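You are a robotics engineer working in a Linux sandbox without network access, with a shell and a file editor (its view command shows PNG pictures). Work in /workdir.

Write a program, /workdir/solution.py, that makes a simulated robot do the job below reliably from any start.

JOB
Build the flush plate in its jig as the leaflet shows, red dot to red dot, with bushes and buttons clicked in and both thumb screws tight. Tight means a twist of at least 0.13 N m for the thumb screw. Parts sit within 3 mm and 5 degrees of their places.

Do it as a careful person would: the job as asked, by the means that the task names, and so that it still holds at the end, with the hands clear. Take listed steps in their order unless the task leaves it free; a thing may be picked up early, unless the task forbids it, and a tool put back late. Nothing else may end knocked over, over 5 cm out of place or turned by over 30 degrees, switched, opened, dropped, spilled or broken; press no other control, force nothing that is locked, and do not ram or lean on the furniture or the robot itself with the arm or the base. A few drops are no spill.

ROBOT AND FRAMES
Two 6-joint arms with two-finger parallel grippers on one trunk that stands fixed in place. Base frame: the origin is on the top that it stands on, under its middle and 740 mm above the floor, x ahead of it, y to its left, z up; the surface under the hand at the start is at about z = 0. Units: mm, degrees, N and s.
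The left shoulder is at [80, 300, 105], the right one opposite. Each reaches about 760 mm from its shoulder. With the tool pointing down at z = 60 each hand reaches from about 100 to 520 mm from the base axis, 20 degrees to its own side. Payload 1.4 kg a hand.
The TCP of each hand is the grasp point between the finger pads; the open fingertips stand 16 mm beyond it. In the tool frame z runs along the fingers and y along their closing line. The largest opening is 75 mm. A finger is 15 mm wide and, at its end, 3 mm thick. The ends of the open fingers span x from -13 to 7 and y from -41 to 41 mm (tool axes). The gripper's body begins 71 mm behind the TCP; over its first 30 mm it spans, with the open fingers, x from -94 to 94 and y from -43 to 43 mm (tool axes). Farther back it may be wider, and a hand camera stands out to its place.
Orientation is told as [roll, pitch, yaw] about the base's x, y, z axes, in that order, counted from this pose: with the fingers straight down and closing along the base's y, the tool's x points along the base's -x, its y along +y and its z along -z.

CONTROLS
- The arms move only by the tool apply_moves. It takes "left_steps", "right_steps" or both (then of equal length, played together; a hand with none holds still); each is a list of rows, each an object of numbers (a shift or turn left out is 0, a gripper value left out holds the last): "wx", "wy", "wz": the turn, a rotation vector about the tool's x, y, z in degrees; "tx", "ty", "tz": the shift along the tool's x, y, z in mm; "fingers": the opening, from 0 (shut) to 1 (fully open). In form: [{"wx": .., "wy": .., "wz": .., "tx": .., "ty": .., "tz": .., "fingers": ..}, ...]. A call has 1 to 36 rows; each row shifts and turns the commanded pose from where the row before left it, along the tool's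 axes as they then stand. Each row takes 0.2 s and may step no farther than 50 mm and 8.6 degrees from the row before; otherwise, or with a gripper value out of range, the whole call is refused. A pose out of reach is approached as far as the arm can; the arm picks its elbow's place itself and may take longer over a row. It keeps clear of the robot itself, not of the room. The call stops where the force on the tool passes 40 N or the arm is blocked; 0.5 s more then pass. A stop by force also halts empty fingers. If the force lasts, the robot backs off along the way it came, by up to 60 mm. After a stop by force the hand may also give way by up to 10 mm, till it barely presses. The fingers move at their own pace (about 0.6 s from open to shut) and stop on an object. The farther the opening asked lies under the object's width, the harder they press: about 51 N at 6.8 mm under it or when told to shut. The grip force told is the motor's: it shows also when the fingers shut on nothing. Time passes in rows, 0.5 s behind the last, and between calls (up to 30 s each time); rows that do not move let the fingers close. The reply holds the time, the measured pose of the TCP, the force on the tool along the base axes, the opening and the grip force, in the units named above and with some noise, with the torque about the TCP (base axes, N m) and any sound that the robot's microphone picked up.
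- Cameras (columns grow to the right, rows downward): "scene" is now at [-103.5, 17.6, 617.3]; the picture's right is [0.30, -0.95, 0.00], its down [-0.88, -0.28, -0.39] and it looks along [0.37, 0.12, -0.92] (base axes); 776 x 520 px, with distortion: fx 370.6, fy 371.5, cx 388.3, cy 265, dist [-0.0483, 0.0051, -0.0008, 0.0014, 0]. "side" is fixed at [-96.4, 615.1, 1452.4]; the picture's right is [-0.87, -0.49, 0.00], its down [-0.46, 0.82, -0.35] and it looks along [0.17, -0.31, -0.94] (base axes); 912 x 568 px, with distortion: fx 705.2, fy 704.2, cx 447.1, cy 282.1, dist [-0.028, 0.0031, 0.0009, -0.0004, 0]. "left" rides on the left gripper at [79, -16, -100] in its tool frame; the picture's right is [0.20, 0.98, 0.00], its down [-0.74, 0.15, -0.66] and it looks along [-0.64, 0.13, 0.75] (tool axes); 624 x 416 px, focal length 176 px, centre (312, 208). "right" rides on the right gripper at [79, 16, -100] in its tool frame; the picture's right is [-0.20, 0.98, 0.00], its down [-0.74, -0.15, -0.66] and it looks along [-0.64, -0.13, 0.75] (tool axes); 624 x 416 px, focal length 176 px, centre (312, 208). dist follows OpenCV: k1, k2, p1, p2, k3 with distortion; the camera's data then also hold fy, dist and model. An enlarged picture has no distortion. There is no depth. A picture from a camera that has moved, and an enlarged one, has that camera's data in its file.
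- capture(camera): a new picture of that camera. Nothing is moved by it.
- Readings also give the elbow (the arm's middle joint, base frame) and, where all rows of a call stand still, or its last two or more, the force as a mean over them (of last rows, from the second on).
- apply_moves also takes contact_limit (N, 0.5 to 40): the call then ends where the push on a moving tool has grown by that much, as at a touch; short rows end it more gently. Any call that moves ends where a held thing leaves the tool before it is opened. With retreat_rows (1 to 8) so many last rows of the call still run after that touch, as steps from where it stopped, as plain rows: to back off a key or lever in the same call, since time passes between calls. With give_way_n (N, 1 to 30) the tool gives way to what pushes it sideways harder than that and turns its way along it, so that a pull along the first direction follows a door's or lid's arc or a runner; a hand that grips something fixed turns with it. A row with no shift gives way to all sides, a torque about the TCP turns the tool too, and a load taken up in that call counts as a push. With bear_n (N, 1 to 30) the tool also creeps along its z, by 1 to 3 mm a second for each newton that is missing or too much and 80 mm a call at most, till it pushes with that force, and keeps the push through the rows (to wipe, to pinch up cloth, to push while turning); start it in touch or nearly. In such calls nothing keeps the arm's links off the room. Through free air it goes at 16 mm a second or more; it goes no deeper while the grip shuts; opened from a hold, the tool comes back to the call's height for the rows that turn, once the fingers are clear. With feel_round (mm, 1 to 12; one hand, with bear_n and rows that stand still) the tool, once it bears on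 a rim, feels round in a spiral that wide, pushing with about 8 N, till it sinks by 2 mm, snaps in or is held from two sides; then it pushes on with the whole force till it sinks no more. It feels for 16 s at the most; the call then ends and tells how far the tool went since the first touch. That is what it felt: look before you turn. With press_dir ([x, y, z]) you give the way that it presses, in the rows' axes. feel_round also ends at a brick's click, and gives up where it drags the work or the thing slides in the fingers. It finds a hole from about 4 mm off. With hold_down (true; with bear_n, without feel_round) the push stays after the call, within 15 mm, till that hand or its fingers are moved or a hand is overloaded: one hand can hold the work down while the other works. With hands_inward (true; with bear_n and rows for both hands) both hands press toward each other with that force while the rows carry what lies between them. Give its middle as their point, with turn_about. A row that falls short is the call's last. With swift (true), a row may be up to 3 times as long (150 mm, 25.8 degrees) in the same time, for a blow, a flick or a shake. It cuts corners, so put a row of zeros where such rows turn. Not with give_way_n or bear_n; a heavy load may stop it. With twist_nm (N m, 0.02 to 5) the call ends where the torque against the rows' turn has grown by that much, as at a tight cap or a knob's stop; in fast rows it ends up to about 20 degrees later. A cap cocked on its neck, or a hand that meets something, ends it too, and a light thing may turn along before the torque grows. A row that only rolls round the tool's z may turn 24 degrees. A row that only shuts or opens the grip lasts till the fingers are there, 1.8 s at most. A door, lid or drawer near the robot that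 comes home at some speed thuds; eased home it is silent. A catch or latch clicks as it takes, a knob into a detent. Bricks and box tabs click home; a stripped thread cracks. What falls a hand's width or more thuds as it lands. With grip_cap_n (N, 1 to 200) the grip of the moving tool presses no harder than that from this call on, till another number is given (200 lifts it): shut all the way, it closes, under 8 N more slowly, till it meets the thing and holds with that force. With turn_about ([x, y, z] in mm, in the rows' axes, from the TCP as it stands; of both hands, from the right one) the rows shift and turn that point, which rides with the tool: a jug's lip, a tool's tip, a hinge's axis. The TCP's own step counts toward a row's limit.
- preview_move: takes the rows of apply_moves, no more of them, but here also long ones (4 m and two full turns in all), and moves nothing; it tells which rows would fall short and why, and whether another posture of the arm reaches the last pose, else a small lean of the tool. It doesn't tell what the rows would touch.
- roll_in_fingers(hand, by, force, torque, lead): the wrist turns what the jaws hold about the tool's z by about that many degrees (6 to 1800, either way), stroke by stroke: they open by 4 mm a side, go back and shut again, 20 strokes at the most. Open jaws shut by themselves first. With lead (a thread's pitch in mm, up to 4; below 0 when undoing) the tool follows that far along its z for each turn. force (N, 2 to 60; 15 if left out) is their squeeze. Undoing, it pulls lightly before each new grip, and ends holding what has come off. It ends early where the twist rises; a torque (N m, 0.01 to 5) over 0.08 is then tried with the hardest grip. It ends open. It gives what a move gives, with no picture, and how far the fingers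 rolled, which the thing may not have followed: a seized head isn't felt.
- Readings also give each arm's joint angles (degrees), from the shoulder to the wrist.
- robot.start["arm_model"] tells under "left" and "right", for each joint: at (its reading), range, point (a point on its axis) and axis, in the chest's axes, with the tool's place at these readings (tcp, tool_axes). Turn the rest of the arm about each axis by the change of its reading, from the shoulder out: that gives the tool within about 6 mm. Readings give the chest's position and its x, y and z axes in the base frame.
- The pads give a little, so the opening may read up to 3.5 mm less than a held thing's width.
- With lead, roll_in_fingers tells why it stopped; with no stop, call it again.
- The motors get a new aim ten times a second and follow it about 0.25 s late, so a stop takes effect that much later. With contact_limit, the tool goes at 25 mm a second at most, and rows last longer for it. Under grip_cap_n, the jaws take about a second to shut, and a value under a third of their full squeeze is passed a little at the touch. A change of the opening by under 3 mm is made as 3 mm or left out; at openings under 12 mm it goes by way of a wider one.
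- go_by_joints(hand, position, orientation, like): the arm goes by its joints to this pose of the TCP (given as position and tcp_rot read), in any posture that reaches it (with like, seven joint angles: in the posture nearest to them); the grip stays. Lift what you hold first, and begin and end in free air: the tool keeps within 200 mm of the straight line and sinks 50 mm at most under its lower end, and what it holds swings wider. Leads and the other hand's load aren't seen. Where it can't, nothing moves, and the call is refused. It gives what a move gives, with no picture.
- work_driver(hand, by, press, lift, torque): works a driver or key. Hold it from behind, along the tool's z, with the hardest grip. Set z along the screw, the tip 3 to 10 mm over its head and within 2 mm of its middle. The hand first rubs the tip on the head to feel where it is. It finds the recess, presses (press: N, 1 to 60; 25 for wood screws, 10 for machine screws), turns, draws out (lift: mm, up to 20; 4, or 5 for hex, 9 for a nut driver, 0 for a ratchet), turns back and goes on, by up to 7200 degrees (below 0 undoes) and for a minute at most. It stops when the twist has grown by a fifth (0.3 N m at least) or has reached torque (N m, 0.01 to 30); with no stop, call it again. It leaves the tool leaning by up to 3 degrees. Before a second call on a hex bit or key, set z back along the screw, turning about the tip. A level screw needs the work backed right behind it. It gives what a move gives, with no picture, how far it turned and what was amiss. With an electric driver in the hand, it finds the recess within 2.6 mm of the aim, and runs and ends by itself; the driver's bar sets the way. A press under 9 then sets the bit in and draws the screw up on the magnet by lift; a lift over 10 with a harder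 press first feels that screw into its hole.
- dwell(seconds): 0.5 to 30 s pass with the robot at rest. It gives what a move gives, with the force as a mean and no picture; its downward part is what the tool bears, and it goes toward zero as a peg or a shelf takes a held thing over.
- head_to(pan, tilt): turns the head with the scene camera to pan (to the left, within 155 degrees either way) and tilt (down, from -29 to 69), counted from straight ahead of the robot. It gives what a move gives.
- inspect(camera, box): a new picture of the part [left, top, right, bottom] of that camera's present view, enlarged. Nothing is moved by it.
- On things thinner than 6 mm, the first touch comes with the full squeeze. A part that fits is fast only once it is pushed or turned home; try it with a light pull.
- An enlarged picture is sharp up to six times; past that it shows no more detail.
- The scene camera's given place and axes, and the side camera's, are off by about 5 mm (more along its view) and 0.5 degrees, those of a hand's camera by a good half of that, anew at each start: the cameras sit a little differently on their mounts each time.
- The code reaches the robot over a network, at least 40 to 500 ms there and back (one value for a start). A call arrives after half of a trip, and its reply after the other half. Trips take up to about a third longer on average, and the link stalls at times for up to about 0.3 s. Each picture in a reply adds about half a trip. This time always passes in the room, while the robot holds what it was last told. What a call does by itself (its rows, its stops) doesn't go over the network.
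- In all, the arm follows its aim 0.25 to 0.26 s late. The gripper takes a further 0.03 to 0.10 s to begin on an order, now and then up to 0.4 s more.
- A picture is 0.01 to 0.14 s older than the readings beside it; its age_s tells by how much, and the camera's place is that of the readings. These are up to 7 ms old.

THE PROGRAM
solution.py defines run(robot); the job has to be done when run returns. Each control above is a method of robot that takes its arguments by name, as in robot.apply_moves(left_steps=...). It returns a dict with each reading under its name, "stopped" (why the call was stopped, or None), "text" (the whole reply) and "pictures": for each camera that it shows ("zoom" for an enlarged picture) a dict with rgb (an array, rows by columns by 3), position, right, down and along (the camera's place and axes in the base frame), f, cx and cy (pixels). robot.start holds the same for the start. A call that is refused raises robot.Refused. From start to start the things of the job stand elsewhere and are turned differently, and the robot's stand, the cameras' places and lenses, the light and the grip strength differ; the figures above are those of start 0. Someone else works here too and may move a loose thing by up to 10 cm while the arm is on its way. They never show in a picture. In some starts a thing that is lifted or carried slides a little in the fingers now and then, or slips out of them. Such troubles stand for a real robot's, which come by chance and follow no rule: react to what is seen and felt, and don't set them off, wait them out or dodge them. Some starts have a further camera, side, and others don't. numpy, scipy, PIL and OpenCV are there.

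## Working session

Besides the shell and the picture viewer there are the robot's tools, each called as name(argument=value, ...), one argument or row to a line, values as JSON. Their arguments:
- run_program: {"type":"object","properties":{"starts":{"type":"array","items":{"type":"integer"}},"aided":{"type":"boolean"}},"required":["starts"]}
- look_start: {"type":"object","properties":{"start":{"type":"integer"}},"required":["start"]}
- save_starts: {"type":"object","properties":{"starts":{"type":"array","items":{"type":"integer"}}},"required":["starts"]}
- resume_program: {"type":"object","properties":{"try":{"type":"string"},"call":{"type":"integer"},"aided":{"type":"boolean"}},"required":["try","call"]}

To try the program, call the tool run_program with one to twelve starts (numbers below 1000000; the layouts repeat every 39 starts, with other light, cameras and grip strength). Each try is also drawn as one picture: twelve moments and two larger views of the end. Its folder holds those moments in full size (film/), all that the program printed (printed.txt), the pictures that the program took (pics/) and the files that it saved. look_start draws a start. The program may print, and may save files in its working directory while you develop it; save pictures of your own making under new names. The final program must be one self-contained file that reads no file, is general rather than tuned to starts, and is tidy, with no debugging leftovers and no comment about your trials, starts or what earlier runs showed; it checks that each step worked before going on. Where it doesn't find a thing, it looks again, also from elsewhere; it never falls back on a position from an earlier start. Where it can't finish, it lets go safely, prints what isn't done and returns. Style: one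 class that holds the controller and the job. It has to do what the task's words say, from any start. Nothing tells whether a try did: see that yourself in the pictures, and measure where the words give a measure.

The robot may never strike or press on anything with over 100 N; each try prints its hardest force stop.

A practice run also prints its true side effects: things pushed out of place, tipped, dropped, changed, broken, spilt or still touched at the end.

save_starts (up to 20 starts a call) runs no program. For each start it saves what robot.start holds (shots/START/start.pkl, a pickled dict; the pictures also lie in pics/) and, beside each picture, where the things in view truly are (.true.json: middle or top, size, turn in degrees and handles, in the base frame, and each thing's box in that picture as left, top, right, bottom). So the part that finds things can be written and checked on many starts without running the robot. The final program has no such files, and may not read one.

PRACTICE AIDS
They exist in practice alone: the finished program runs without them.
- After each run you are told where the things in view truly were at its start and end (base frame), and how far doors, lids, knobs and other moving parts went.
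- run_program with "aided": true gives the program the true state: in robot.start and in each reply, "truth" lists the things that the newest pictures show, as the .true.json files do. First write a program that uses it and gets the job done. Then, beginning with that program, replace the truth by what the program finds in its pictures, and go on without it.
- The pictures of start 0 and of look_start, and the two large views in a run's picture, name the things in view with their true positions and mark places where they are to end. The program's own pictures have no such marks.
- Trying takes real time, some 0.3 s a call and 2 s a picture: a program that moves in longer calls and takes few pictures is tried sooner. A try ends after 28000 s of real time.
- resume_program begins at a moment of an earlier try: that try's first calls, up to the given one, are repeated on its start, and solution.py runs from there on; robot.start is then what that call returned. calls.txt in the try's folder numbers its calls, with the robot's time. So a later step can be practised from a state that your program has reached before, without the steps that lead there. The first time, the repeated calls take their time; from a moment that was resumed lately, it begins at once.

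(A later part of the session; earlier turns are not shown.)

```bash
cd /workdir; cat src/c_parts.py src/d_vision.py
```

```text
# The parts. In the frame's axes x runs from the large compartment, by the red dot, to the small one.

JIG_TOP, RACK_TOP, FLOOR, PLATE_TOP = 18.0, 30.0, 4.0, 28.0
PEGS = list(product((-14, 40), (-18, 18)))
RACK_PEGS = [(x, 24) for x in (-100, -60, -20, 20)]


def jig_model():
    solids = [box(-160, 160, -80, 80, 0, JIG_TOP)]
    stop = [(out, JIG_TOP + up) for out, up in ((0, 0), (0, 7), (4, 11), (12, 11), (12, 0))]
    for a, b in product((-1, 1), repeat=2):
        solids.append(np.array([(100 * a + d, b * (50.6 + out), z) for d in (-12, 12) for out, z in stop]))
        solids.append(np.array([(a * (130.6 + out), 30 * b + d, z) for d in (-9, 9) for out, z in stop]))
    return model_of(solids, [(62, 0, JIG_TOP, 9), (-62, 0, JIG_TOP, 9), (-60, -66, JIG_TOP, 5.4)])


def rack_model():
    holes = [(-100 + 40 * n, -24, RACK_TOP, 6.6 if n < 2 else 3.7) for n in range(6)]
    pegs = [lathe([(4.3, RACK_TOP), (4.3, RACK_TOP + 11), (2.2, RACK_TOP + 15)], x, y, 12) for x, y in RACK_PEGS]
    model = model_of([box(-125, 125, -48, 48, 0, RACK_TOP)] + pegs, holes, 3)
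    model.edges = model.edges[model.edges[:, Z] <= RACK_TOP]
    return model


def frame_model():
    solids = [box(-130, 130, -50, 50, 0, FLOOR), box(13.5, 20.5, -46, 46, 0, 22)]
    solids += [lathe([(4.3, 0), (4.3, 15), (2.2, 19)], x, y, 16) for x, y in PEGS]
    rings = [(-60, -34, FLOOR, 5)]
    for a in (-1, 1):
        solids += [box(-130, 130, 46 * a, 50 * a, 0, 22), box(126 * a, 130 * a, -46, 46, 0, 22),
                   box(94.6 * a, 98.6 * a, -26, 26, 0, 22), lathe([(8, 0), (8, 22)], 114 * a)]
        rings += [(62 * a, 0, FLOOR, 6.5), (114 * a, 0, 22, 3.2)]
        for b in (-1, 1):
            solids.append(box(78 * a, 92 * a, 7 * b, 12 * b, 0, 25))
            prong = ((3, 25), (3, 30), (5.7, 33), (7, 33), (7, 25))
            solids += [np.array([(85 * a + c * out, b * y, z) for y in (7, 12) for out, z in prong]) for c in (-1, 1)]
    return model_of(solids, rings, 3)


def plate_model():
    solids = [box(-135, -98, -30, 30, 8, 14), box(12, 22, -30, 30, 8, 14), box(98, 135, -30, 30, 8, 14)]
    for a in (-1, 1):
        solids += [box(-135, 135, 30 * a, 51 * a, 8, 14), box(-135, 135, 51 * a, 55 * a, 0, 14),
                   box(131 * a, 135 * a, -51, 51, 0, 14)]
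    return model_of(solids, [(114, 0, 14, 3.7), (-114, 0, 14, 3.7)])


def grasps_of(points, headings, width, tilts, depths, cost=0.0):
    """Tool poses in a part's frame that pinch it at a point, so far above the finger tips.

    The tool closes level, across the heading, and tilts about its closing line.
    """
    grasps = []
    for point, heading, tilt, depth, side in product(points, headings, tilts, depths, (0.5, 3.0)):
        T = shift(*point) @ about(Z, heading) @ DOWN @ about(Y, tilt) @ shift(-side, 0, depth - FINGER_TIP)
        grasps.append(SimpleNamespace(T=T, width=width, cost=cost + 0.2 * (max(depths) - depth) + 0.1 * side))
    return grasps


def kind_of(model, colour, rests, grasps=(), spins=1, entry=0, early=0, squeeze=30, support=0.45, hangs=False,
            dot=None):
    """A kind of part.

    rests: the ways it can lie on a level surface; spins: its symmetry about z;
    entry: how far it goes straight down into its place; early: how far above
    its place it may be let go; squeeze: the grip in N; support: the share of
    its edges that a picture of it shows at least; hangs: whether it can stand
    with its shank in a hole; dot: where its red dot is.
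    """
    rests = [shift(*-carry(T, [model.middle])[0, :2], -carry(T, model.corners)[:, Z].min()) @ T for T in rests]
    return SimpleNamespace(model=model, colour=colour, rests=rests, spins=about(Z, np.arange(0, 360, 360 / spins)),
                           grasps=np.array([g.T for g in grasps]), widths=np.array([g.width for g in grasps]),
                           costs=np.array([g.cost for g in grasps]), entry=entry, early=early, squeeze=squeeze,
                           support=support, hangs=hangs, dot=dot)


def all_kinds():
    up, over, lying = np.eye(4), about(Y, 180), about(Y, 90)
    some, any_tilt = np.arange(-45, 46, 7.5), np.arange(-180, 180, 7.5)
    across, along = (0, 180), (90, 270)
    bush = model_of([lathe([(9, 0), (9, 10)]), lathe([(6.2, -8), (6.2, 0)])], [(0, 0, 10, 5), (0, 0, 8.5, 3.5)], 1.5)
    rod = model_of([lathe([(7, 0), (7, 9)]), lathe([(1.4, -26), (3, -23), (3, 0)], sides=16)], step=1.5)
    screw = model_of([lathe([(11, 0), (11, 12)]), lathe([(1.4, -18), (3, -16), (3, 0)], sides=16)], step=1.5)
    spring = model_of([lathe([(7, 0), (7, 31)])], [(0, 0, 31, 5.5)], 1.5)
    pins = carry(about(X, 90), lathe([(2.3, -12), (2.3, 12)], sides=16))
    rocker = model_of([box(-33.2, 4.8, -6, 6, -4.5, 4.5), pins], step=1.5)
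    kinds = {
        "jig": kind_of(jig_model(), "wood", [up], dot=(-60, -66, JIG_TOP)),
        "rack": kind_of(rack_model(), "wood", [up]),
        "frame": kind_of(frame_model(), "grey", [up],
                         grasps_of([(17, 0, 16)], along, 7, some, (7,))
                         + grasps_of([(-3, -48, 16), (-3, 48, 16)], across, 4, some, (6,), 3),
                         entry=12, squeeze=60, dot=(-60, -34, FLOOR)),
        "plate": kind_of(plate_model(), "grey", [up],
                         grasps_of([(17, 0, 11)], along, 10, some, (6,))
                         + grasps_of(product((-35, 0, 17), (-42.5, 42.5), (9,)), across, 25, some, (5,), 3),
                         entry=14, squeeze=60),
        "bush": kind_of(bush, "grey", [up, over, lying], grasps_of([(0, 0, 5.5)], (0,), 18, any_tilt, (3.5, 5)),
                        spins=24, entry=8, squeeze=60, hangs=True),
        "rocker": kind_of(rocker, "orange", [up],
                          grasps_of([(-21, 0, 0.5), (-26, 0, 0.5)], across, 12, some, (2, 3.5))
                          + grasps_of([(-14.2, 0, 0.5)], along, 38, some, (2, 3.5), 2), entry=8),
        "spring": kind_of(spring, "grey", [up, lying], grasps_of([(0, 0, 26)], (0,), 14, any_tilt, (3.5, 5)),
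                          spins=24, entry=15, early=5, squeeze=20, support=0.35),
        "screw": kind_of(screw, "grey", [lying, over], grasps_of([(0, 0, 6)], (0,), 22, any_tilt, (3.5, 5.5)),
                         spins=24, entry=7, support=0.35, hangs=True),
    }
    for colour in ("blue", "green"):
        kinds[colour + " rod"] = kind_of(
            rod, colour, [about(Y, 80), over], grasps_of([(0, 0, 4.5)], (0,), 14, any_tilt, (2.5, 3.5, 5)),
            spins=24, entry=26, early=12, hangs=True)
    for size, half in (("large", 54.5), ("small", 37.5)):
        kinds[size + " button"] = kind_of(
            model_of([box(-half, half, -29.5, 29.5, 0, 16)], step=3), "grey", [up],
            grasps_of([(0, 0, 13)], (0,), 59, some, (3, 4.5)), spins=2, entry=8, squeeze=40)
    return kinds


def rests_of(kind, step, hanging=False):
    """The poses in which a part can stand at the origin, turned in steps of so many degrees."""
    poses = []
    for rest in kind.rests + ([np.eye(4)] if hanging else []):
        period = 360 / len(kind.spins) if abs(rest[Z, Z]) > 0.9 else 360
        poses += list(about(Z, np.arange(0, period if period > 90 else 1, step)) @ rest)
    return poses


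def resting(kind, sideways=50.0, turn=30.0):
    """The doubt of a part's pose on a level surface."""
    tilt = np.degrees(0.4 / kind.model.radius)
    return sideways, sideways, 0.3, tilt, tilt, turn


KINDS = all_kinds()
# Kinds that look alike from afar are told apart together, the big ones first.
LOOKALIKES = (("jig", "rack"), ("frame", "plate", "large button", "small button"), ("bush", "screw", "spring"),
              ("rocker",), ("blue rod",), ("green rod",))
# The leaflet's steps: a part and its place in the frame (the frame's own is in the jig).
STEPS = ([("frame", shift(z=JIG_TOP))]
         + [("bush", shift(x, 0, FLOOR)) for x in (-62, 62)]
         + [("blue rod", shift(-62, 0, FLOOR + 10)), ("green rod", shift(62, 0, FLOOR + 10))]
         + [("rocker", about(Z, turn) @ shift(85, 0, 27.5)) for turn in (180, 0)]
         + [("spring", shift(x, y, FLOOR)) for x, y in PEGS]
         + [("plate", shift(z=PLATE_TOP - 14))]
         + [("screw", shift(x, 0, 38)) for x in (-114, 114)]
         + [("large button", shift(-43, 0, 24)), ("small button", shift(60, 0, 24))])

# The maps of the room, seen from above.
CELL = 5
ROOM_X, ROOM_Y = np.arange(-500, 1100, CELL), np.arange(-1300, 1300, CELL)
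CORNER = np.array([ROOM_X[0], ROOM_Y[0]])


def read_map(grid, points, cell=1):
    """The values of a map of the room under the points."""
    at = np.rint((points[..., :2] - CORNER) / cell).astype(int)
    return grid[np.clip(at[..., Y], 0, grid.shape[0] - 1), np.clip(at[..., X], 0, grid.shape[1] - 1)]


def disc(diameter):
    return cv2.getStructuringElement(cv2.MORPH_ELLIPSE, (diameter // CELL | 1,) * 2)


SLACK = (0.1, 0.1, 0.12, 0.2, 0.2, 0.2)
PICTURE_NOISE = (0.12, 0.12, 0.12, 0.05, 0.05, 0.05)
DETOUR = 2.5
FOLDED = np.array([0, -35, 120, 70, 0, 0], float)


# Pictures

# Typical logarithms of red over green and of blue over green.
COLOURS = dict(table=(-0.3, -0.13), grey=(-0.01, -0.03), wood=(0.17, -0.38), orange=(0.68, -0.78),
               red=(1.1, 0.0), blue=(-0.55, 0.45), green=(-0.72, -0.52))


def chroma_of(rgb):
    level = np.log(cv2.GaussianBlur(rgb.astype(np.float32), (0, 0), 0.8) + 8)
    return level[..., ::2] - level[..., 1:2]


def colour_cast(rgb):
    """How a camera tints its pictures, judged by the table."""
    off = (chroma_of(rgb) - COLOURS["table"]).reshape(-1, 2)
    cast = np.zeros(2)
    for _ in range(3):
        near = off[norm(off - cast, axis=1) < 0.13]
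        cast = np.median(near, axis=0) if len(near) > 2000 else cast
    return cast


def view_of(picture, camera, cast):
    """A picture with its lens, its given pose, its tones for edges and its colour classes."""
    u, _, vt = np.linalg.svd(np.c_[picture["right"], picture["down"], picture["along"]])
    rgb = picture["rgb"]
    mix = np.array([(0.3, 0.45, 0.25), (1.2, -1.2, 0), (0.5, 0.5, -1)], np.float32)
    hues = (np.array(list(COLOURS.values())) + cast).astype(np.float32)
    return SimpleNamespace(
        camera=camera, given=pose(picture["position"], u @ vt), size=np.array(rgb.shape[1::-1]),
        focus=np.array([picture["f"], picture.get("fy", picture["f"])]),
        centre=np.array([picture["cx"], picture["cy"]]) - 0.5, radial=picture.get("dist", (0, 0))[:2],
        tone=cv2.GaussianBlur(rgb.astype(np.float32), (0, 0), 0.6) @ mix.T,
        classes=(chroma_of(rgb) @ hues.T - (hues * hues).sum(1) / 2).argmax(2))


def coloured(view, colour):
    return view.classes == list(COLOURS).index(colour)


def project(view, points):
    """Pixel coordinates of points in the base frame."""
    local = (points - view.eye[:3, 3]) @ view.eye[:3, :3]
    ray = np.clip(local[..., :2] / np.maximum(local[..., 2:], 1e-3), -20, 20)
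    square = np.minimum((ray * ray).sum(-1, keepdims=True), 4)
    return view.centre + view.focus * ray * (1 + view.radial[0] * square + view.radial[1] * square ** 2)


def sample(image, pixels):
    pixels = pixels.astype(np.float32)
    return cv2.remap(np.asarray(image, np.float32), pixels[..., 0], pixels[..., 1], cv2.INTER_LINEAR)


def fill(image, points, value, margin=0):
    """Paints the convex hull of points (in pixels), widened by the margin."""
    outline = cv2.convexHull(np.round(points * 16).astype(np.int32))
    cv2.fillConvexPoly(image, outline, value, cv2.LINE_8, 4)
    if margin:
        cv2.polylines(image, [outline], True, value, round(2 * margin), cv2.LINE_8, 4)


def level_grid(xs, ys, z):
    return np.stack(np.broadcast_arrays(xs[None], ys[:, None], z), -1).astype(float)


def visible_edges(view, model, T, blockers):
    edges = model.edges
    eye = (inv(T) @ view.eye)[:3, 3]
    one, other = (((eye - edges[:, :3]) * edges[:, n:n + 3]).sum(1) > 0 for n in (6, 9))
    pixels = project(view, carry(T, edges[:, :3]))
    inside = ((pixels > 5) & (pixels < view.size - 6)).all(1)
    edges = edges[((one != other) | (one & (edges[:, 12] > 0))) & inside]
    edges = edges[~hidden(edges[:, :3], eye, model.hulls)]
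    return edges[~hidden(carry(T, edges[:, :3]), view.eye[:3, 3], blockers)]


def edge_slopes(view, edges, T):
    """Each edge's pixel, its normal there, and how far a twist of the model moves it."""
    points = carry(T, edges[:, :3])
    pixels = project(view, points)
    along = project(view, points + 0.1 * edges[:, 3:6] @ T[:3, :3].T) - pixels
    across = along[:, ::-1] * (1, -1) / (norm(along, axis=1)[:, None] + 1e-9)
    slope = 100 * ((project(view, points + 0.01 * T[:3, :3].T[:, None]) - pixels) * across).sum(2).T
    return pixels, across, np.c_[slope, np.radians(np.cross(edges[:, :3], slope))]


def edge_peaks(view, pixels, across, span):
    """The strength (0 to 1) and exact offset of the picture's edges along each normal."""
    line = pixels[:, None] + np.arange(-span - 2, span + 3)[:, None] * across[:, None]
    line = np.clip(line, 1.5, view.size - 2.5)
    strips = [sample(view.tone, line + n * across[:, None, ::-1] * (1, -1)) for n in (-1.5, 0, 1.5)]
    tone = sum(strips) / 3
    aslant = norm(strips[2] - strips[0], axis=2)[:, 1:-1] / 3
    step = np.maximum(norm(tone[:, 2:] - tone[:, :-2], axis=2) / 2 - 0.7 * aslant, 0)
    before, here, after = step[:, :-2], step[:, 1:-1], step[:, 2:]
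    peak = (here > before) & (here >= after)
    offset = np.where(peak, (before - after) / np.minimum(2 * (before + after) - 4 * here, -1e-9), 0)
    contrast = (here / (tone[:, 2:-2, 0] + 12)) ** 2
    return peak * contrast / (contrast + 0.025 ** 2), np.arange(-span, span + 1) + offset


def search_edges(view, edges, T, basis, reach):
    """Tries random twists, ever finer, for the one that puts most edges on the picture's."""
    random = np.random.default_rng(0)
    edges = edges[random.permutation(len(edges))[:400]]
    pixels, across, slopes = edge_slopes(view, edges, T)
    slopes = slopes @ basis.T
    bounds = np.eye(6) + (basis / reach) @ (basis / reach).T
    scatter = cholesky(inv(bounds))
    spread = np.sqrt(((slopes @ scatter) ** 2).sum(1).mean())
    span, blur = int(np.clip(3.5 * spread, 6, 110)), max(1.0, spread / 4)
    strength = edge_peaks(view, pixels, across, span)[0]
    weight = edges[:, 13] / edges[:, 13].sum()
    tries = np.vstack([np.zeros(6), random.normal(size=(1500, 6)) @ scatter.T])
    while True:
        soft = np.minimum(gaussian_filter1d(strength, blur, mode="constant") * blur * 2.5, 1)
        at = np.clip(np.rint(tries @ slopes.T).astype(int) + span, 0, 2 * span)
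        score = soft[np.arange(len(edges)), at] @ weight - 0.004 * (tries @ bounds * tries).sum(1)
        best = tries[np.argsort(-score)[:12]]
        if blur <= 1:
            return best[0]
        scatter = cholesky(inv(slopes.T @ slopes * 6 / len(slopes) / blur ** 2 + 4 * bounds))
        tries = np.vstack([best, np.repeat(best, 50, 0) + random.normal(size=(600, 6)) @ scatter.T])
        blur = max(1.0, blur * 0.75)


def fit_edges(view, model, start, doubt, blockers, reach):
    """Fits a model to a picture, from a pose whose twist has the covariance doubt.

    The twist found (x) and its covariance are in units of the rows of basis;
    support is the share of the visible edges that the picture bears out.
    """
    basis = cholesky(doubt).T
    fit = SimpleNamespace(T=start, basis=basis, x=np.zeros(6), covariance=np.eye(6), support=0.0, seen=0.0)
    edges = visible_edges(view, model, start, blockers)
    if len(edges) < 12:
        return fit
    swivel = min(np.degrees(reach / model.radius), 12)
    x = search_edges(view, edges, start, basis, np.repeat([reach, swivel], 3))
    edges = visible_edges(view, model, start @ from_twist(x @ basis), blockers)
    if len(edges) < 12:
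        return fit
    for width in (3.0, 2.0, 1.4, 1.0):
        pixels, across, slopes = edge_slopes(view, edges, start @ from_twist(x @ basis))
        slopes = slopes @ basis.T
        strength, offsets = edge_peaks(view, pixels, across, 7)
        change = np.zeros(6)
        for _ in range(4):
            likely = strength * np.exp(-0.5 * ((offsets - (slopes @ change)[:, None]) / width) ** 2)
            miss = offsets[np.arange(len(edges)), likely.argmax(1)]
            weight = likely.max(1) * edges[:, 13]
            gain = slopes.T * weight * min(1, 60 / len(edges)) / (0.6 * width) ** 2
            information = gain @ slopes + np.eye(6)
            change = np.linalg.solve(information, gain @ miss - x)
        x = x + change
    fit.T, fit.x, fit.covariance = start @ from_twist(x @ basis), x, inv(information)
    fit.support = weight.sum() / edges[:, 13].sum()
    fit.seen = edges[:, 13].sum() / visible_edges(view, model, fit.T, ())[:, 13].sum()
    return fit


def match_outline(view, evidence, model, rests, around, reach):
    """Slides the model's outline over the evidence (+1 for, -1 against), seen from above.

    Each rest is a pose at the origin; the best shift of each is given with its
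    score (1 at most), best first.
    """
    cell = max(0.7, model.radius / 36)
    half, slide = int(1.7 * model.radius / cell) + 6, int(reach / cell) + 1
    steps = np.arange(-half - slide, half + slide + 1) * cell
    patch = sample(evidence, project(view, level_grid(around[0] + steps, around[1] + steps, around[2])))
    ray = view.eye[:3, 3] - around
    rim = cv2.getStructuringElement(cv2.MORPH_ELLIPSE, (9, 9))
    found = []
    for rest in rests:
        inside = np.zeros((2 * half + 1,) * 2, np.uint8)
        for solid in model.solids:
            corners = carry(rest, solid)
            fill(inside, (corners[:, :2] - np.outer(corners[:, 2] - around[2], ray[:2] / ray[2])) / cell + half, 1)
        outside = cv2.dilate(inside, rim) - inside
        template = (inside / inside.sum() - outside / outside.sum()) / 2
        _, score, _, at = cv2.minMaxLoc(cv2.matchTemplate(patch, template.astype(np.float32), cv2.TM_CCORR))
        found.append((score, shift(*(around[:2] + (np.array(at) - slide) * cell)) @ rest))
    return sorted(found, key=lambda entry: -entry[0])
```

```bash
cd /workdir; cat src/e_class.py
```

```text
class Setback(Exception):
    """A step went wrong, and has to be looked at and tried again."""


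class Builder:
    """The controller and the job."""

    def __init__(self, robot):
        self.robot, self.reply = robot, robot.start
        names = ["jig", "rack"] + [name for name, _ in STEPS]
        self.things = [SimpleNamespace(name=name, kind=KINDS[name], T=None, hand=None, built=False, block=n,
                                       failures=0)
                       for n, name in enumerate(names)]
        self.jig, self.rack, self.frame = self.things[:3]
        # The filter has six numbers for each thing, for each camera's mount, for each arm's
        # lasting joint offsets and for the slack in its joints.
        doubts = {thing.block: (0,) * 6 for thing in self.things}
        doubts["guess"] = (0,) * 6
        doubts["mount", "scene"] = (4, 4, 6, 0.5, 0.5, 0.5)
        for hand in HANDS:
            doubts["mount", hand] = (2.5, 2.5, 2.5, 0.25, 0.25, 0.25)
            doubts["offset", hand] = (0.8, 0.8, 1.0, 2.2, 2.2, 2.2)
            doubts["slack", hand] = SLACK
        self.blocks = {key: slice(6 * n, 6 * n + 6) for n, key in enumerate(doubts)}
        self.P = np.diag(np.concatenate(list(doubts.values())) ** 2)
        self.offset = {hand: np.zeros(6) for hand in HANDS}
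        self.slack = {hand: np.zeros(6) for hand in HANDS}
        self.mount = {camera: np.eye(4) for camera in (*HANDS, "scene")}
        self.casts = {camera: colour_cast(robot.start["pictures"][camera]["rgb"]) for camera in self.mount}
        self.lenses = {camera: view_of(robot.start["pictures"][camera], camera, self.casts[camera])
                       for camera in self.mount}
        self.brackets = {hand: inv(self.reading(hand)) @ self.lenses[hand].given for hand in HANDS}
        self.last_seen_at = {hand: self.joints(hand) for hand in HANDS}
        self.rest = dict(self.last_seen_at)
        self.calibrated = set()
        self.bodies = {hand: body_points(hand) for hand in HANDS}
        self.green = np.zeros((len(ROOM_Y), len(ROOM_X)), bool)
        self.not_green = self.green.copy()
        self.table = self.room = self.heights = None
        self.random = np.random.default_rng(1)

    # Where the robot and the things are

    def reading(self, hand):
        roll, pitch, yaw = self.reply[hand + "_tcp_rot"]
        return shift(*self.reply[hand + "_position"]) @ about(Z, yaw) @ about(Y, pitch) @ about(X, roll) @ DOWN

    def error(self, hand):
        return self.offset[hand] + self.slack[hand]

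    def joints(self, hand):
        return joints_for(hand, self.reading(hand)) + self.error(hand)

    def tool(self, hand):
        return frames_of(hand, self.joints(hand))[6]

    def opening(self, hand):
        return self.reply[hand + "_grip_width"]

    def where(self, thing):
        return self.tool(thing.hand) @ thing.T if thing.hand else thing.T

    def middle(self, thing):
        return carry(self.where(thing), [thing.kind.model.middle])[0]

    def known(self):
        return [thing for thing in self.things if thing.T is not None]

    def missing(self, name):
        return [thing for thing in self.things if thing.name == name and thing.T is None]

    def held(self, hand):
        return next((thing for thing in self.things if thing.hand == hand), None)

    def eye(self, view):
        if view.camera == "scene":
            return view.given @ self.mount["scene"]
        return self.tool(view.camera) @ self.brackets[view.camera] @ self.mount[view.camera]

    def assume(self, thing, T, doubt, hand=None):
        """Starts a thing's estimate afresh; pose and doubt are in the holding hand's frame, if any."""
        thing.T, thing.hand = T, hand
        block, back = self.blocks[thing.block], np.kron(np.eye(2), T[:3, :3].T)
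        self.P[block], self.P[:, block] = 0, 0
        self.P[block, block] = back @ np.diag(np.square(doubt)) @ back.T

    def loosen(self, thing, doubt):
        block = self.blocks[thing.block]
        self.P[block, block] += np.diag(np.square(doubt))

    # Looking

    def look(self, camera, centre=None, radius=0.0):
        """Takes a picture: the whole view, or a ball about the centre enlarged."""
        if centre is None:
            picture = self.robot.capture(camera=camera)["pictures"][camera]
        else:
            lens = self.lenses[camera]
            lens.eye = self.eye(lens)
            pixels = np.clip(project(lens, capsule(centre, centre, radius)), 0, lens.size)
            share = np.clip((np.ptp(pixels, axis=0) / lens.size).max(), 1 / 6, 1)
            corner = np.clip((pixels.min(0) + pixels.max(0) - share * lens.size) / 2, 0, (1 - share) * lens.size)
            part = np.r_[corner, corner + share * lens.size].round().tolist()
            picture = self.robot.inspect(camera=camera, box=part)["pictures"]["zoom"]
        view = view_of(picture, camera, self.casts[camera])
        if centre is None:
            self.lenses[camera] = view
        if camera in HANDS:
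            self.forget_slack(camera)
        view.eye = self.eye(view)
        return view

    def forget_slack(self, hand):
        """The farther an arm has moved since its last picture, the less is known of its slack."""
        joints, block = self.joints(hand), self.blocks["slack", hand]
        kept = 0.97 * np.exp(-np.abs(joints - self.last_seen_at[hand]).max() / 25)
        self.last_seen_at[hand] = joints
        self.slack[hand] = kept * self.slack[hand]
        self.P[block] *= kept
        self.P[:, block] *= kept
        self.P[block, block] += (1 - kept ** 2) * np.diag(np.square(SLACK))

    def robot_solids(self, camera):
        solids = [capsule(MAST[0], 0.8 * MAST[1], 36), lathe([(56, 0), (56, 35)], sides=12)]
        for hand in HANDS:
            arm, fingers = arm_solids(hand, self.joints(hand)), fingers_of(self.opening(hand))
            if hand != camera:
                fingers = [np.vstack([capsule(p, p, 10) for p in np.vstack(fingers[n::2])]) for n in (0, 1)]
            solids += [carry(self.tool(hand), solid) for solid in fingers]
            solids += arm[:3] if hand == camera else arm
        return solids

    def blockers(self, view, thing, T):
        """The hulls that may hide a part of the thing, if it is at T."""
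        centre, reach = carry(T, [thing.kind.model.middle])[0], thing.kind.model.radius

        def in_line(corners):
            middle = corners.mean(0)
            return from_segment(middle, view.eye[:3, 3], centre) < reach + norm(corners - middle, axis=1).max()

        hulls = [planes_of(solid) - (0, 0, 0, 0.8) for solid in self.robot_solids(view.camera) if in_line(solid)]
        for other in self.known():
            if other is not thing:
                place, model = self.where(other), other.kind.model
                hulls += [hull @ inv(place) + (0, 0, 0, 0.4) for solid, hull in zip(model.solids, model.hulls)
                          if in_line(carry(place, solid))]
        return hulls

    def covered(self, view, above, skip=None):
        """The pixels that show the robot, or a known thing that stands higher than above."""
        solids = self.robot_solids(view.camera)
        for thing in self.known():
            if thing is not skip:
                solids += [s for s in (carry(self.where(thing), s) for s in thing.kind.model.solids)
                           if s[:, Z].max() > above]
        mask = np.zeros(view.size[::-1], np.uint8)
        for solid in solids:
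            if ((solid - view.eye[:3, 3]) @ view.eye[:3, Z]).max() > 0:
                fill(mask, project(view, solid), 1, 2)
        return mask > 0

    def match(self, view, thing, reach=5.0):
        """Fits a thing to a picture within what the filter allows, and changes nothing."""
        view.eye, T = self.eye(view), self.where(thing)
        H, back = np.zeros((6, len(self.P))), inv(T)
        H[:, self.blocks[thing.block]] = np.eye(6)
        H[:, self.blocks["mount", view.camera]] = -adjoint(back @ view.eye)
        if view.camera in HANDS and thing.hand != view.camera:
            frames = frames_of(view.camera, self.joints(view.camera))
            swings = [adjoint(back @ frame)[:, 3 + axis] for frame, (_, axis, _) in zip(frames, JOINTS)]
            H[:, self.blocks["offset", view.camera]] = H[:, self.blocks["slack", view.camera]] = -np.array(swings).T
        noise = np.square(PICTURE_NOISE) * (norm(T[:3, 3] - view.eye[:3, 3]) / 150) ** np.repeat((2, 0), 3)
        fit = fit_edges(view, thing.kind.model, T, H @ self.P @ H.T + np.diag(noise),
                        self.blockers(view, thing, T), reach)
        fit.gain = self.P @ H.T @ inv(fit.basis)
        return fit

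    def learn(self, fit):
        change = fit.gain @ fit.x
        self.P = self.P - fit.gain @ (np.eye(6) - fit.covariance) @ fit.gain.T
        for thing in self.known():
            thing.T = thing.T @ from_twist(change[self.blocks[thing.block]])
        for camera in self.mount:
            self.mount[camera] = self.mount[camera] @ from_twist(change[self.blocks["mount", camera]])
        for hand in HANDS:
            self.offset[hand] = self.offset[hand] + change[self.blocks["offset", hand]]
            self.slack[hand] = self.slack[hand] + change[self.blocks["slack", hand]]

    def observe(self, view, thing, reach=5.0):
        """Updates the filter if the picture shows the thing about where it should be."""
        fit = self.match(view, thing, reach)
        if fit.support < thing.kind.support or fit.x @ fit.x > 60:
            return False
        self.learn(fit)
        return True

    def take_bearings(self, hand, reach=5.0):
        view = self.look(hand)
        marks = [thing for thing in self.known() if thing.name in ("jig", "rack") or thing.built]
        return [self.observe(view, thing, reach) for thing in marks
                if thing.kind.model.radius > 100 and norm(self.middle(thing) - view.eye[:3, 3]) < 600]

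    def calibrate(self, hand):
        """Finds the camera's place from the fingers, and the joints' offsets from the jig and the rack."""
        if hand in self.calibrated:
            return
        mark = min((self.jig, self.rack), key=lambda thing: norm(self.middle(thing) - BASE[hand]))
        seen = 0
        for roll in (0, 65, -65, 30, -30, 90, -90):
            self.travel(hand, self.viewpoint(hand, self.middle(mark), roll), FULL_OPENING)
            if roll == 0:
                self.sight_fingers(hand)
            seen += any(self.take_bearings(hand, 20))
            if seen == 3:
                self.calibrated.add(hand)
                return
        raise Setback(f"the {hand} camera does not find the jig")

    def sight_fingers(self, hand):
        model = model_of(fingers_of(self.opening(hand))[:6], step=1.5)
        model.edges = model.edges[(np.abs(model.edges[:, 5]) > 0.05) | (model.edges[:, Z] > 10)]
        view, T = self.look(hand, self.tool(hand)[:3, 3], 42), self.tool(hand)
        H = np.zeros((6, len(self.P)))
        H[:, self.blocks["mount", hand]] = -adjoint(inv(T) @ view.eye)
        fit = fit_edges(view, model, T, H @ self.P @ H.T + np.diag(np.square(PICTURE_NOISE)), (), 5)
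        fit.gain = self.P @ H.T @ inv(fit.basis)
        if fit.support > 0.55:
            self.learn(fit)

    # Finding things

    def chart(self, view):
        """Maps the table, and the distance from walls and from tall things such as the leaflet."""
        pixels = project(view, level_grid(ROOM_X, ROOM_Y, 0))
        in_view = sample(~self.covered(view, 0), pixels) > 0.99
        green = sample(coloured(view, "table"), pixels) > 0.5
        self.green |= in_view & green
        self.not_green |= in_view & ~green
        patches = cv2.morphologyEx(np.uint8(self.green), cv2.MORPH_OPEN, disc(20))
        _, labels, stats, _ = cv2.connectedComponentsWithStats(patches)
        corners = cv2.boxPoints(cv2.minAreaRect(cv2.findNonZero(patches * (stats[labels, 4] > 600))))
        self.table, free = np.zeros((2, *patches.shape), np.uint8)
        fill(self.table, corners, 1)
        for a, b in zip(corners, np.roll(corners, 1, 0)):
            outward = (a + b) / 2 - corners.mean(0)
            if outward[X] < -0.3 * norm(outward):
                fill(free, np.vstack([corners, corners + 2 * outward]), 1)
        solid = np.uint8(self.not_green & (patches == 0))
        for thing in self.known():
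            fill(solid, (carry(self.where(thing), thing.kind.model.corners)[:, :2] - CORNER) / CELL, 0, 4)
        tall = cv2.morphologyEx(solid, cv2.MORPH_OPEN, disc(190))
        for _ in range(6):
            tall = cv2.dilate(tall, disc(20)) & solid
        self.room = CELL * cv2.distanceTransform((free | self.table) & ~(tall & self.table), cv2.DIST_L2, 5)

    def hints(self, view, names):
        """Places on the table where something of these kinds' colour and size shows, likeliest first."""
        size = min(KINDS[name].model.radius for name in names)
        cell = 2 if size < 30 else CELL
        grid = level_grid(np.arange(ROOM_X[0], ROOM_X[-1], cell), np.arange(ROOM_Y[0], ROOM_Y[-1], cell), 8)
        colour = KINDS[names[0]].colour
        mask = coloured(view, colour) & ~self.covered(view, np.inf)
        for thing in self.known():
            solids = thing.kind.model.solids if thing.kind.colour == colour else []
            if colour == "grey" and thing is self.jig:
                solids = [lathe([(7, JIG_TOP)], x) for x in (-148.5, 148.5)] + thing.kind.model.solids[1:]
            for solid in solids:
                patch = np.zeros(mask.shape, np.uint8)
                fill(patch, project(view, carry(self.where(thing), solid)), 1, 2)
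                mask &= patch == 0
        seen = sample(mask, project(view, grid))
        blob = cv2.GaussianBlur(seen, (0, 0), 0.3 * size / cell)
        if size < 30:
            blob -= cv2.GaussianBlur(seen, (0, 0), size / cell)
        tops = (blob == cv2.dilate(blob, np.ones((int(1.5 * size / cell) | 1,) * 2))) & (blob > (0.1 if size < 30 else 0.4))
        tops &= (read_map(self.table, grid, CELL) > 0) & (read_map(self.room, grid, CELL) > 10)
        return list(grid[tops][np.argsort(-blob[tops])])

    def supports(self, view, hint):
        """The points, one for each surface, that a part seen at the hint could stand on."""
        self.map_heights()
        ray = view.eye[:3, 3] - hint
        found = []
        for level in (0, JIG_TOP, JIG_TOP + FLOOR, RACK_TOP, JIG_TOP + PLATE_TOP):
            point = hint + ray * (level + 8 - hint[Z]) / ray[Z]
            if (np.abs(read_map(self.heights[1], capsule(point, point, 9)) - level) < 2).any():
                found.append(point)
        return found or [hint]

    def recognise(self, view, hint, names):
        """The merit, name and pose of whatever fits the picture best at the hint."""
        best = (0.0, None, None)
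        for point, name in product(self.supports(view, hint), names):
            kind, level = KINDS[name], point[Z] - 8
            if level > 0 and kind.model.radius > 100:
                continue
            evidence = np.where(self.covered(view, level + 3), 0, 2 * coloured(view, kind.colour) - 1)
            rests = shift(z=level) @ rests_of(kind, 6 if kind.model.radius > 100 else 10, kind.hangs and level > 0)
            found = match_outline(view, evidence, kind.model, rests, point, 0.8 * kind.model.radius + 8)
            for score, T in found[:4]:
                if score > max(0.2, found[0][0] - 0.12):
                    guess = SimpleNamespace(kind=kind, block="guess")
                    self.assume(guess, T, resting(kind))
                    fit = self.match(view, guess, 2 + kind.model.radius / 25)
                    merit = (fit.support + score) / 2 * min(1, fit.seen + 0.5) - 0.35 * self.lacks_dot(view, kind, fit.T)
                    if merit > best[0]:
                        best = (merit, name, T @ from_twist((fit.gain @ fit.x)[self.blocks["guess"]]))
        return best

    @staticmethod
    def lacks_dot(view, kind, T):
        """From 0, if the kind has no red dot or it shows where it should, to 1."""
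        if kind.dot is None:
            return 0.0
        tones = sample(view.tone, project(view, carry(T, lathe([(2, kind.dot[Z])], *kind.dot[:2], 8)))[None])[0]
        return np.clip((0.85 - (tones[:, 1] / (tones[:, 0] + 12)).max()) / 0.3, 0, 1)

    def search(self, view, near=None):
        """Looks closely at whatever in a wide view could be a missing thing."""
        for names in LOOKALIKES:
            size, tried = max(KINDS[name].model.radius for name in names), []
            while any(map(self.missing, names)) and len(tried) < 9:
                view.eye = self.eye(view)
                hints = [hint for hint in self.hints(view, names) if all(norm(hint - old) > 12 for old in tried)
                         and (near is None or norm(hint - near) < 140 + size)]
                if not hints:
                    break
                tried.append(hints[0])
                close = self.look(view.camera, hints[0], 1.5 * size + 10) if size < 100 else view
                merit, name, T = self.recognise(close, hints[0], names)
                if merit > (0.66 if size > 100 else 0.45) and self.missing(name):
                    thing = self.missing(name)[0]
                    self.assume(thing, T, resting(thing.kind))
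                    if size >= 100:
                        close = self.look(view.camera, self.middle(thing), thing.kind.model.radius + 10)
                    if not self.observe(close, thing):
                        thing.T = None
                    elif thing is self.rack:
                        for spring, (x, y) in zip(self.missing("spring"), RACK_PEGS):
                            self.assume(spring, thing.T @ shift(x, y, RACK_TOP), resting(spring.kind, 6, 0.1))

    def scan(self, pans=(0, 50, -50)):
        for pan in pans:
            self.reply = self.robot.head_to(pan=pan, tilt=58)
            view = self.look("scene")
            self.chart(view)
            for mark in (self.jig, self.rack):
                if mark.T is not None:
                    self.observe(view, mark)
            self.search(view)
```

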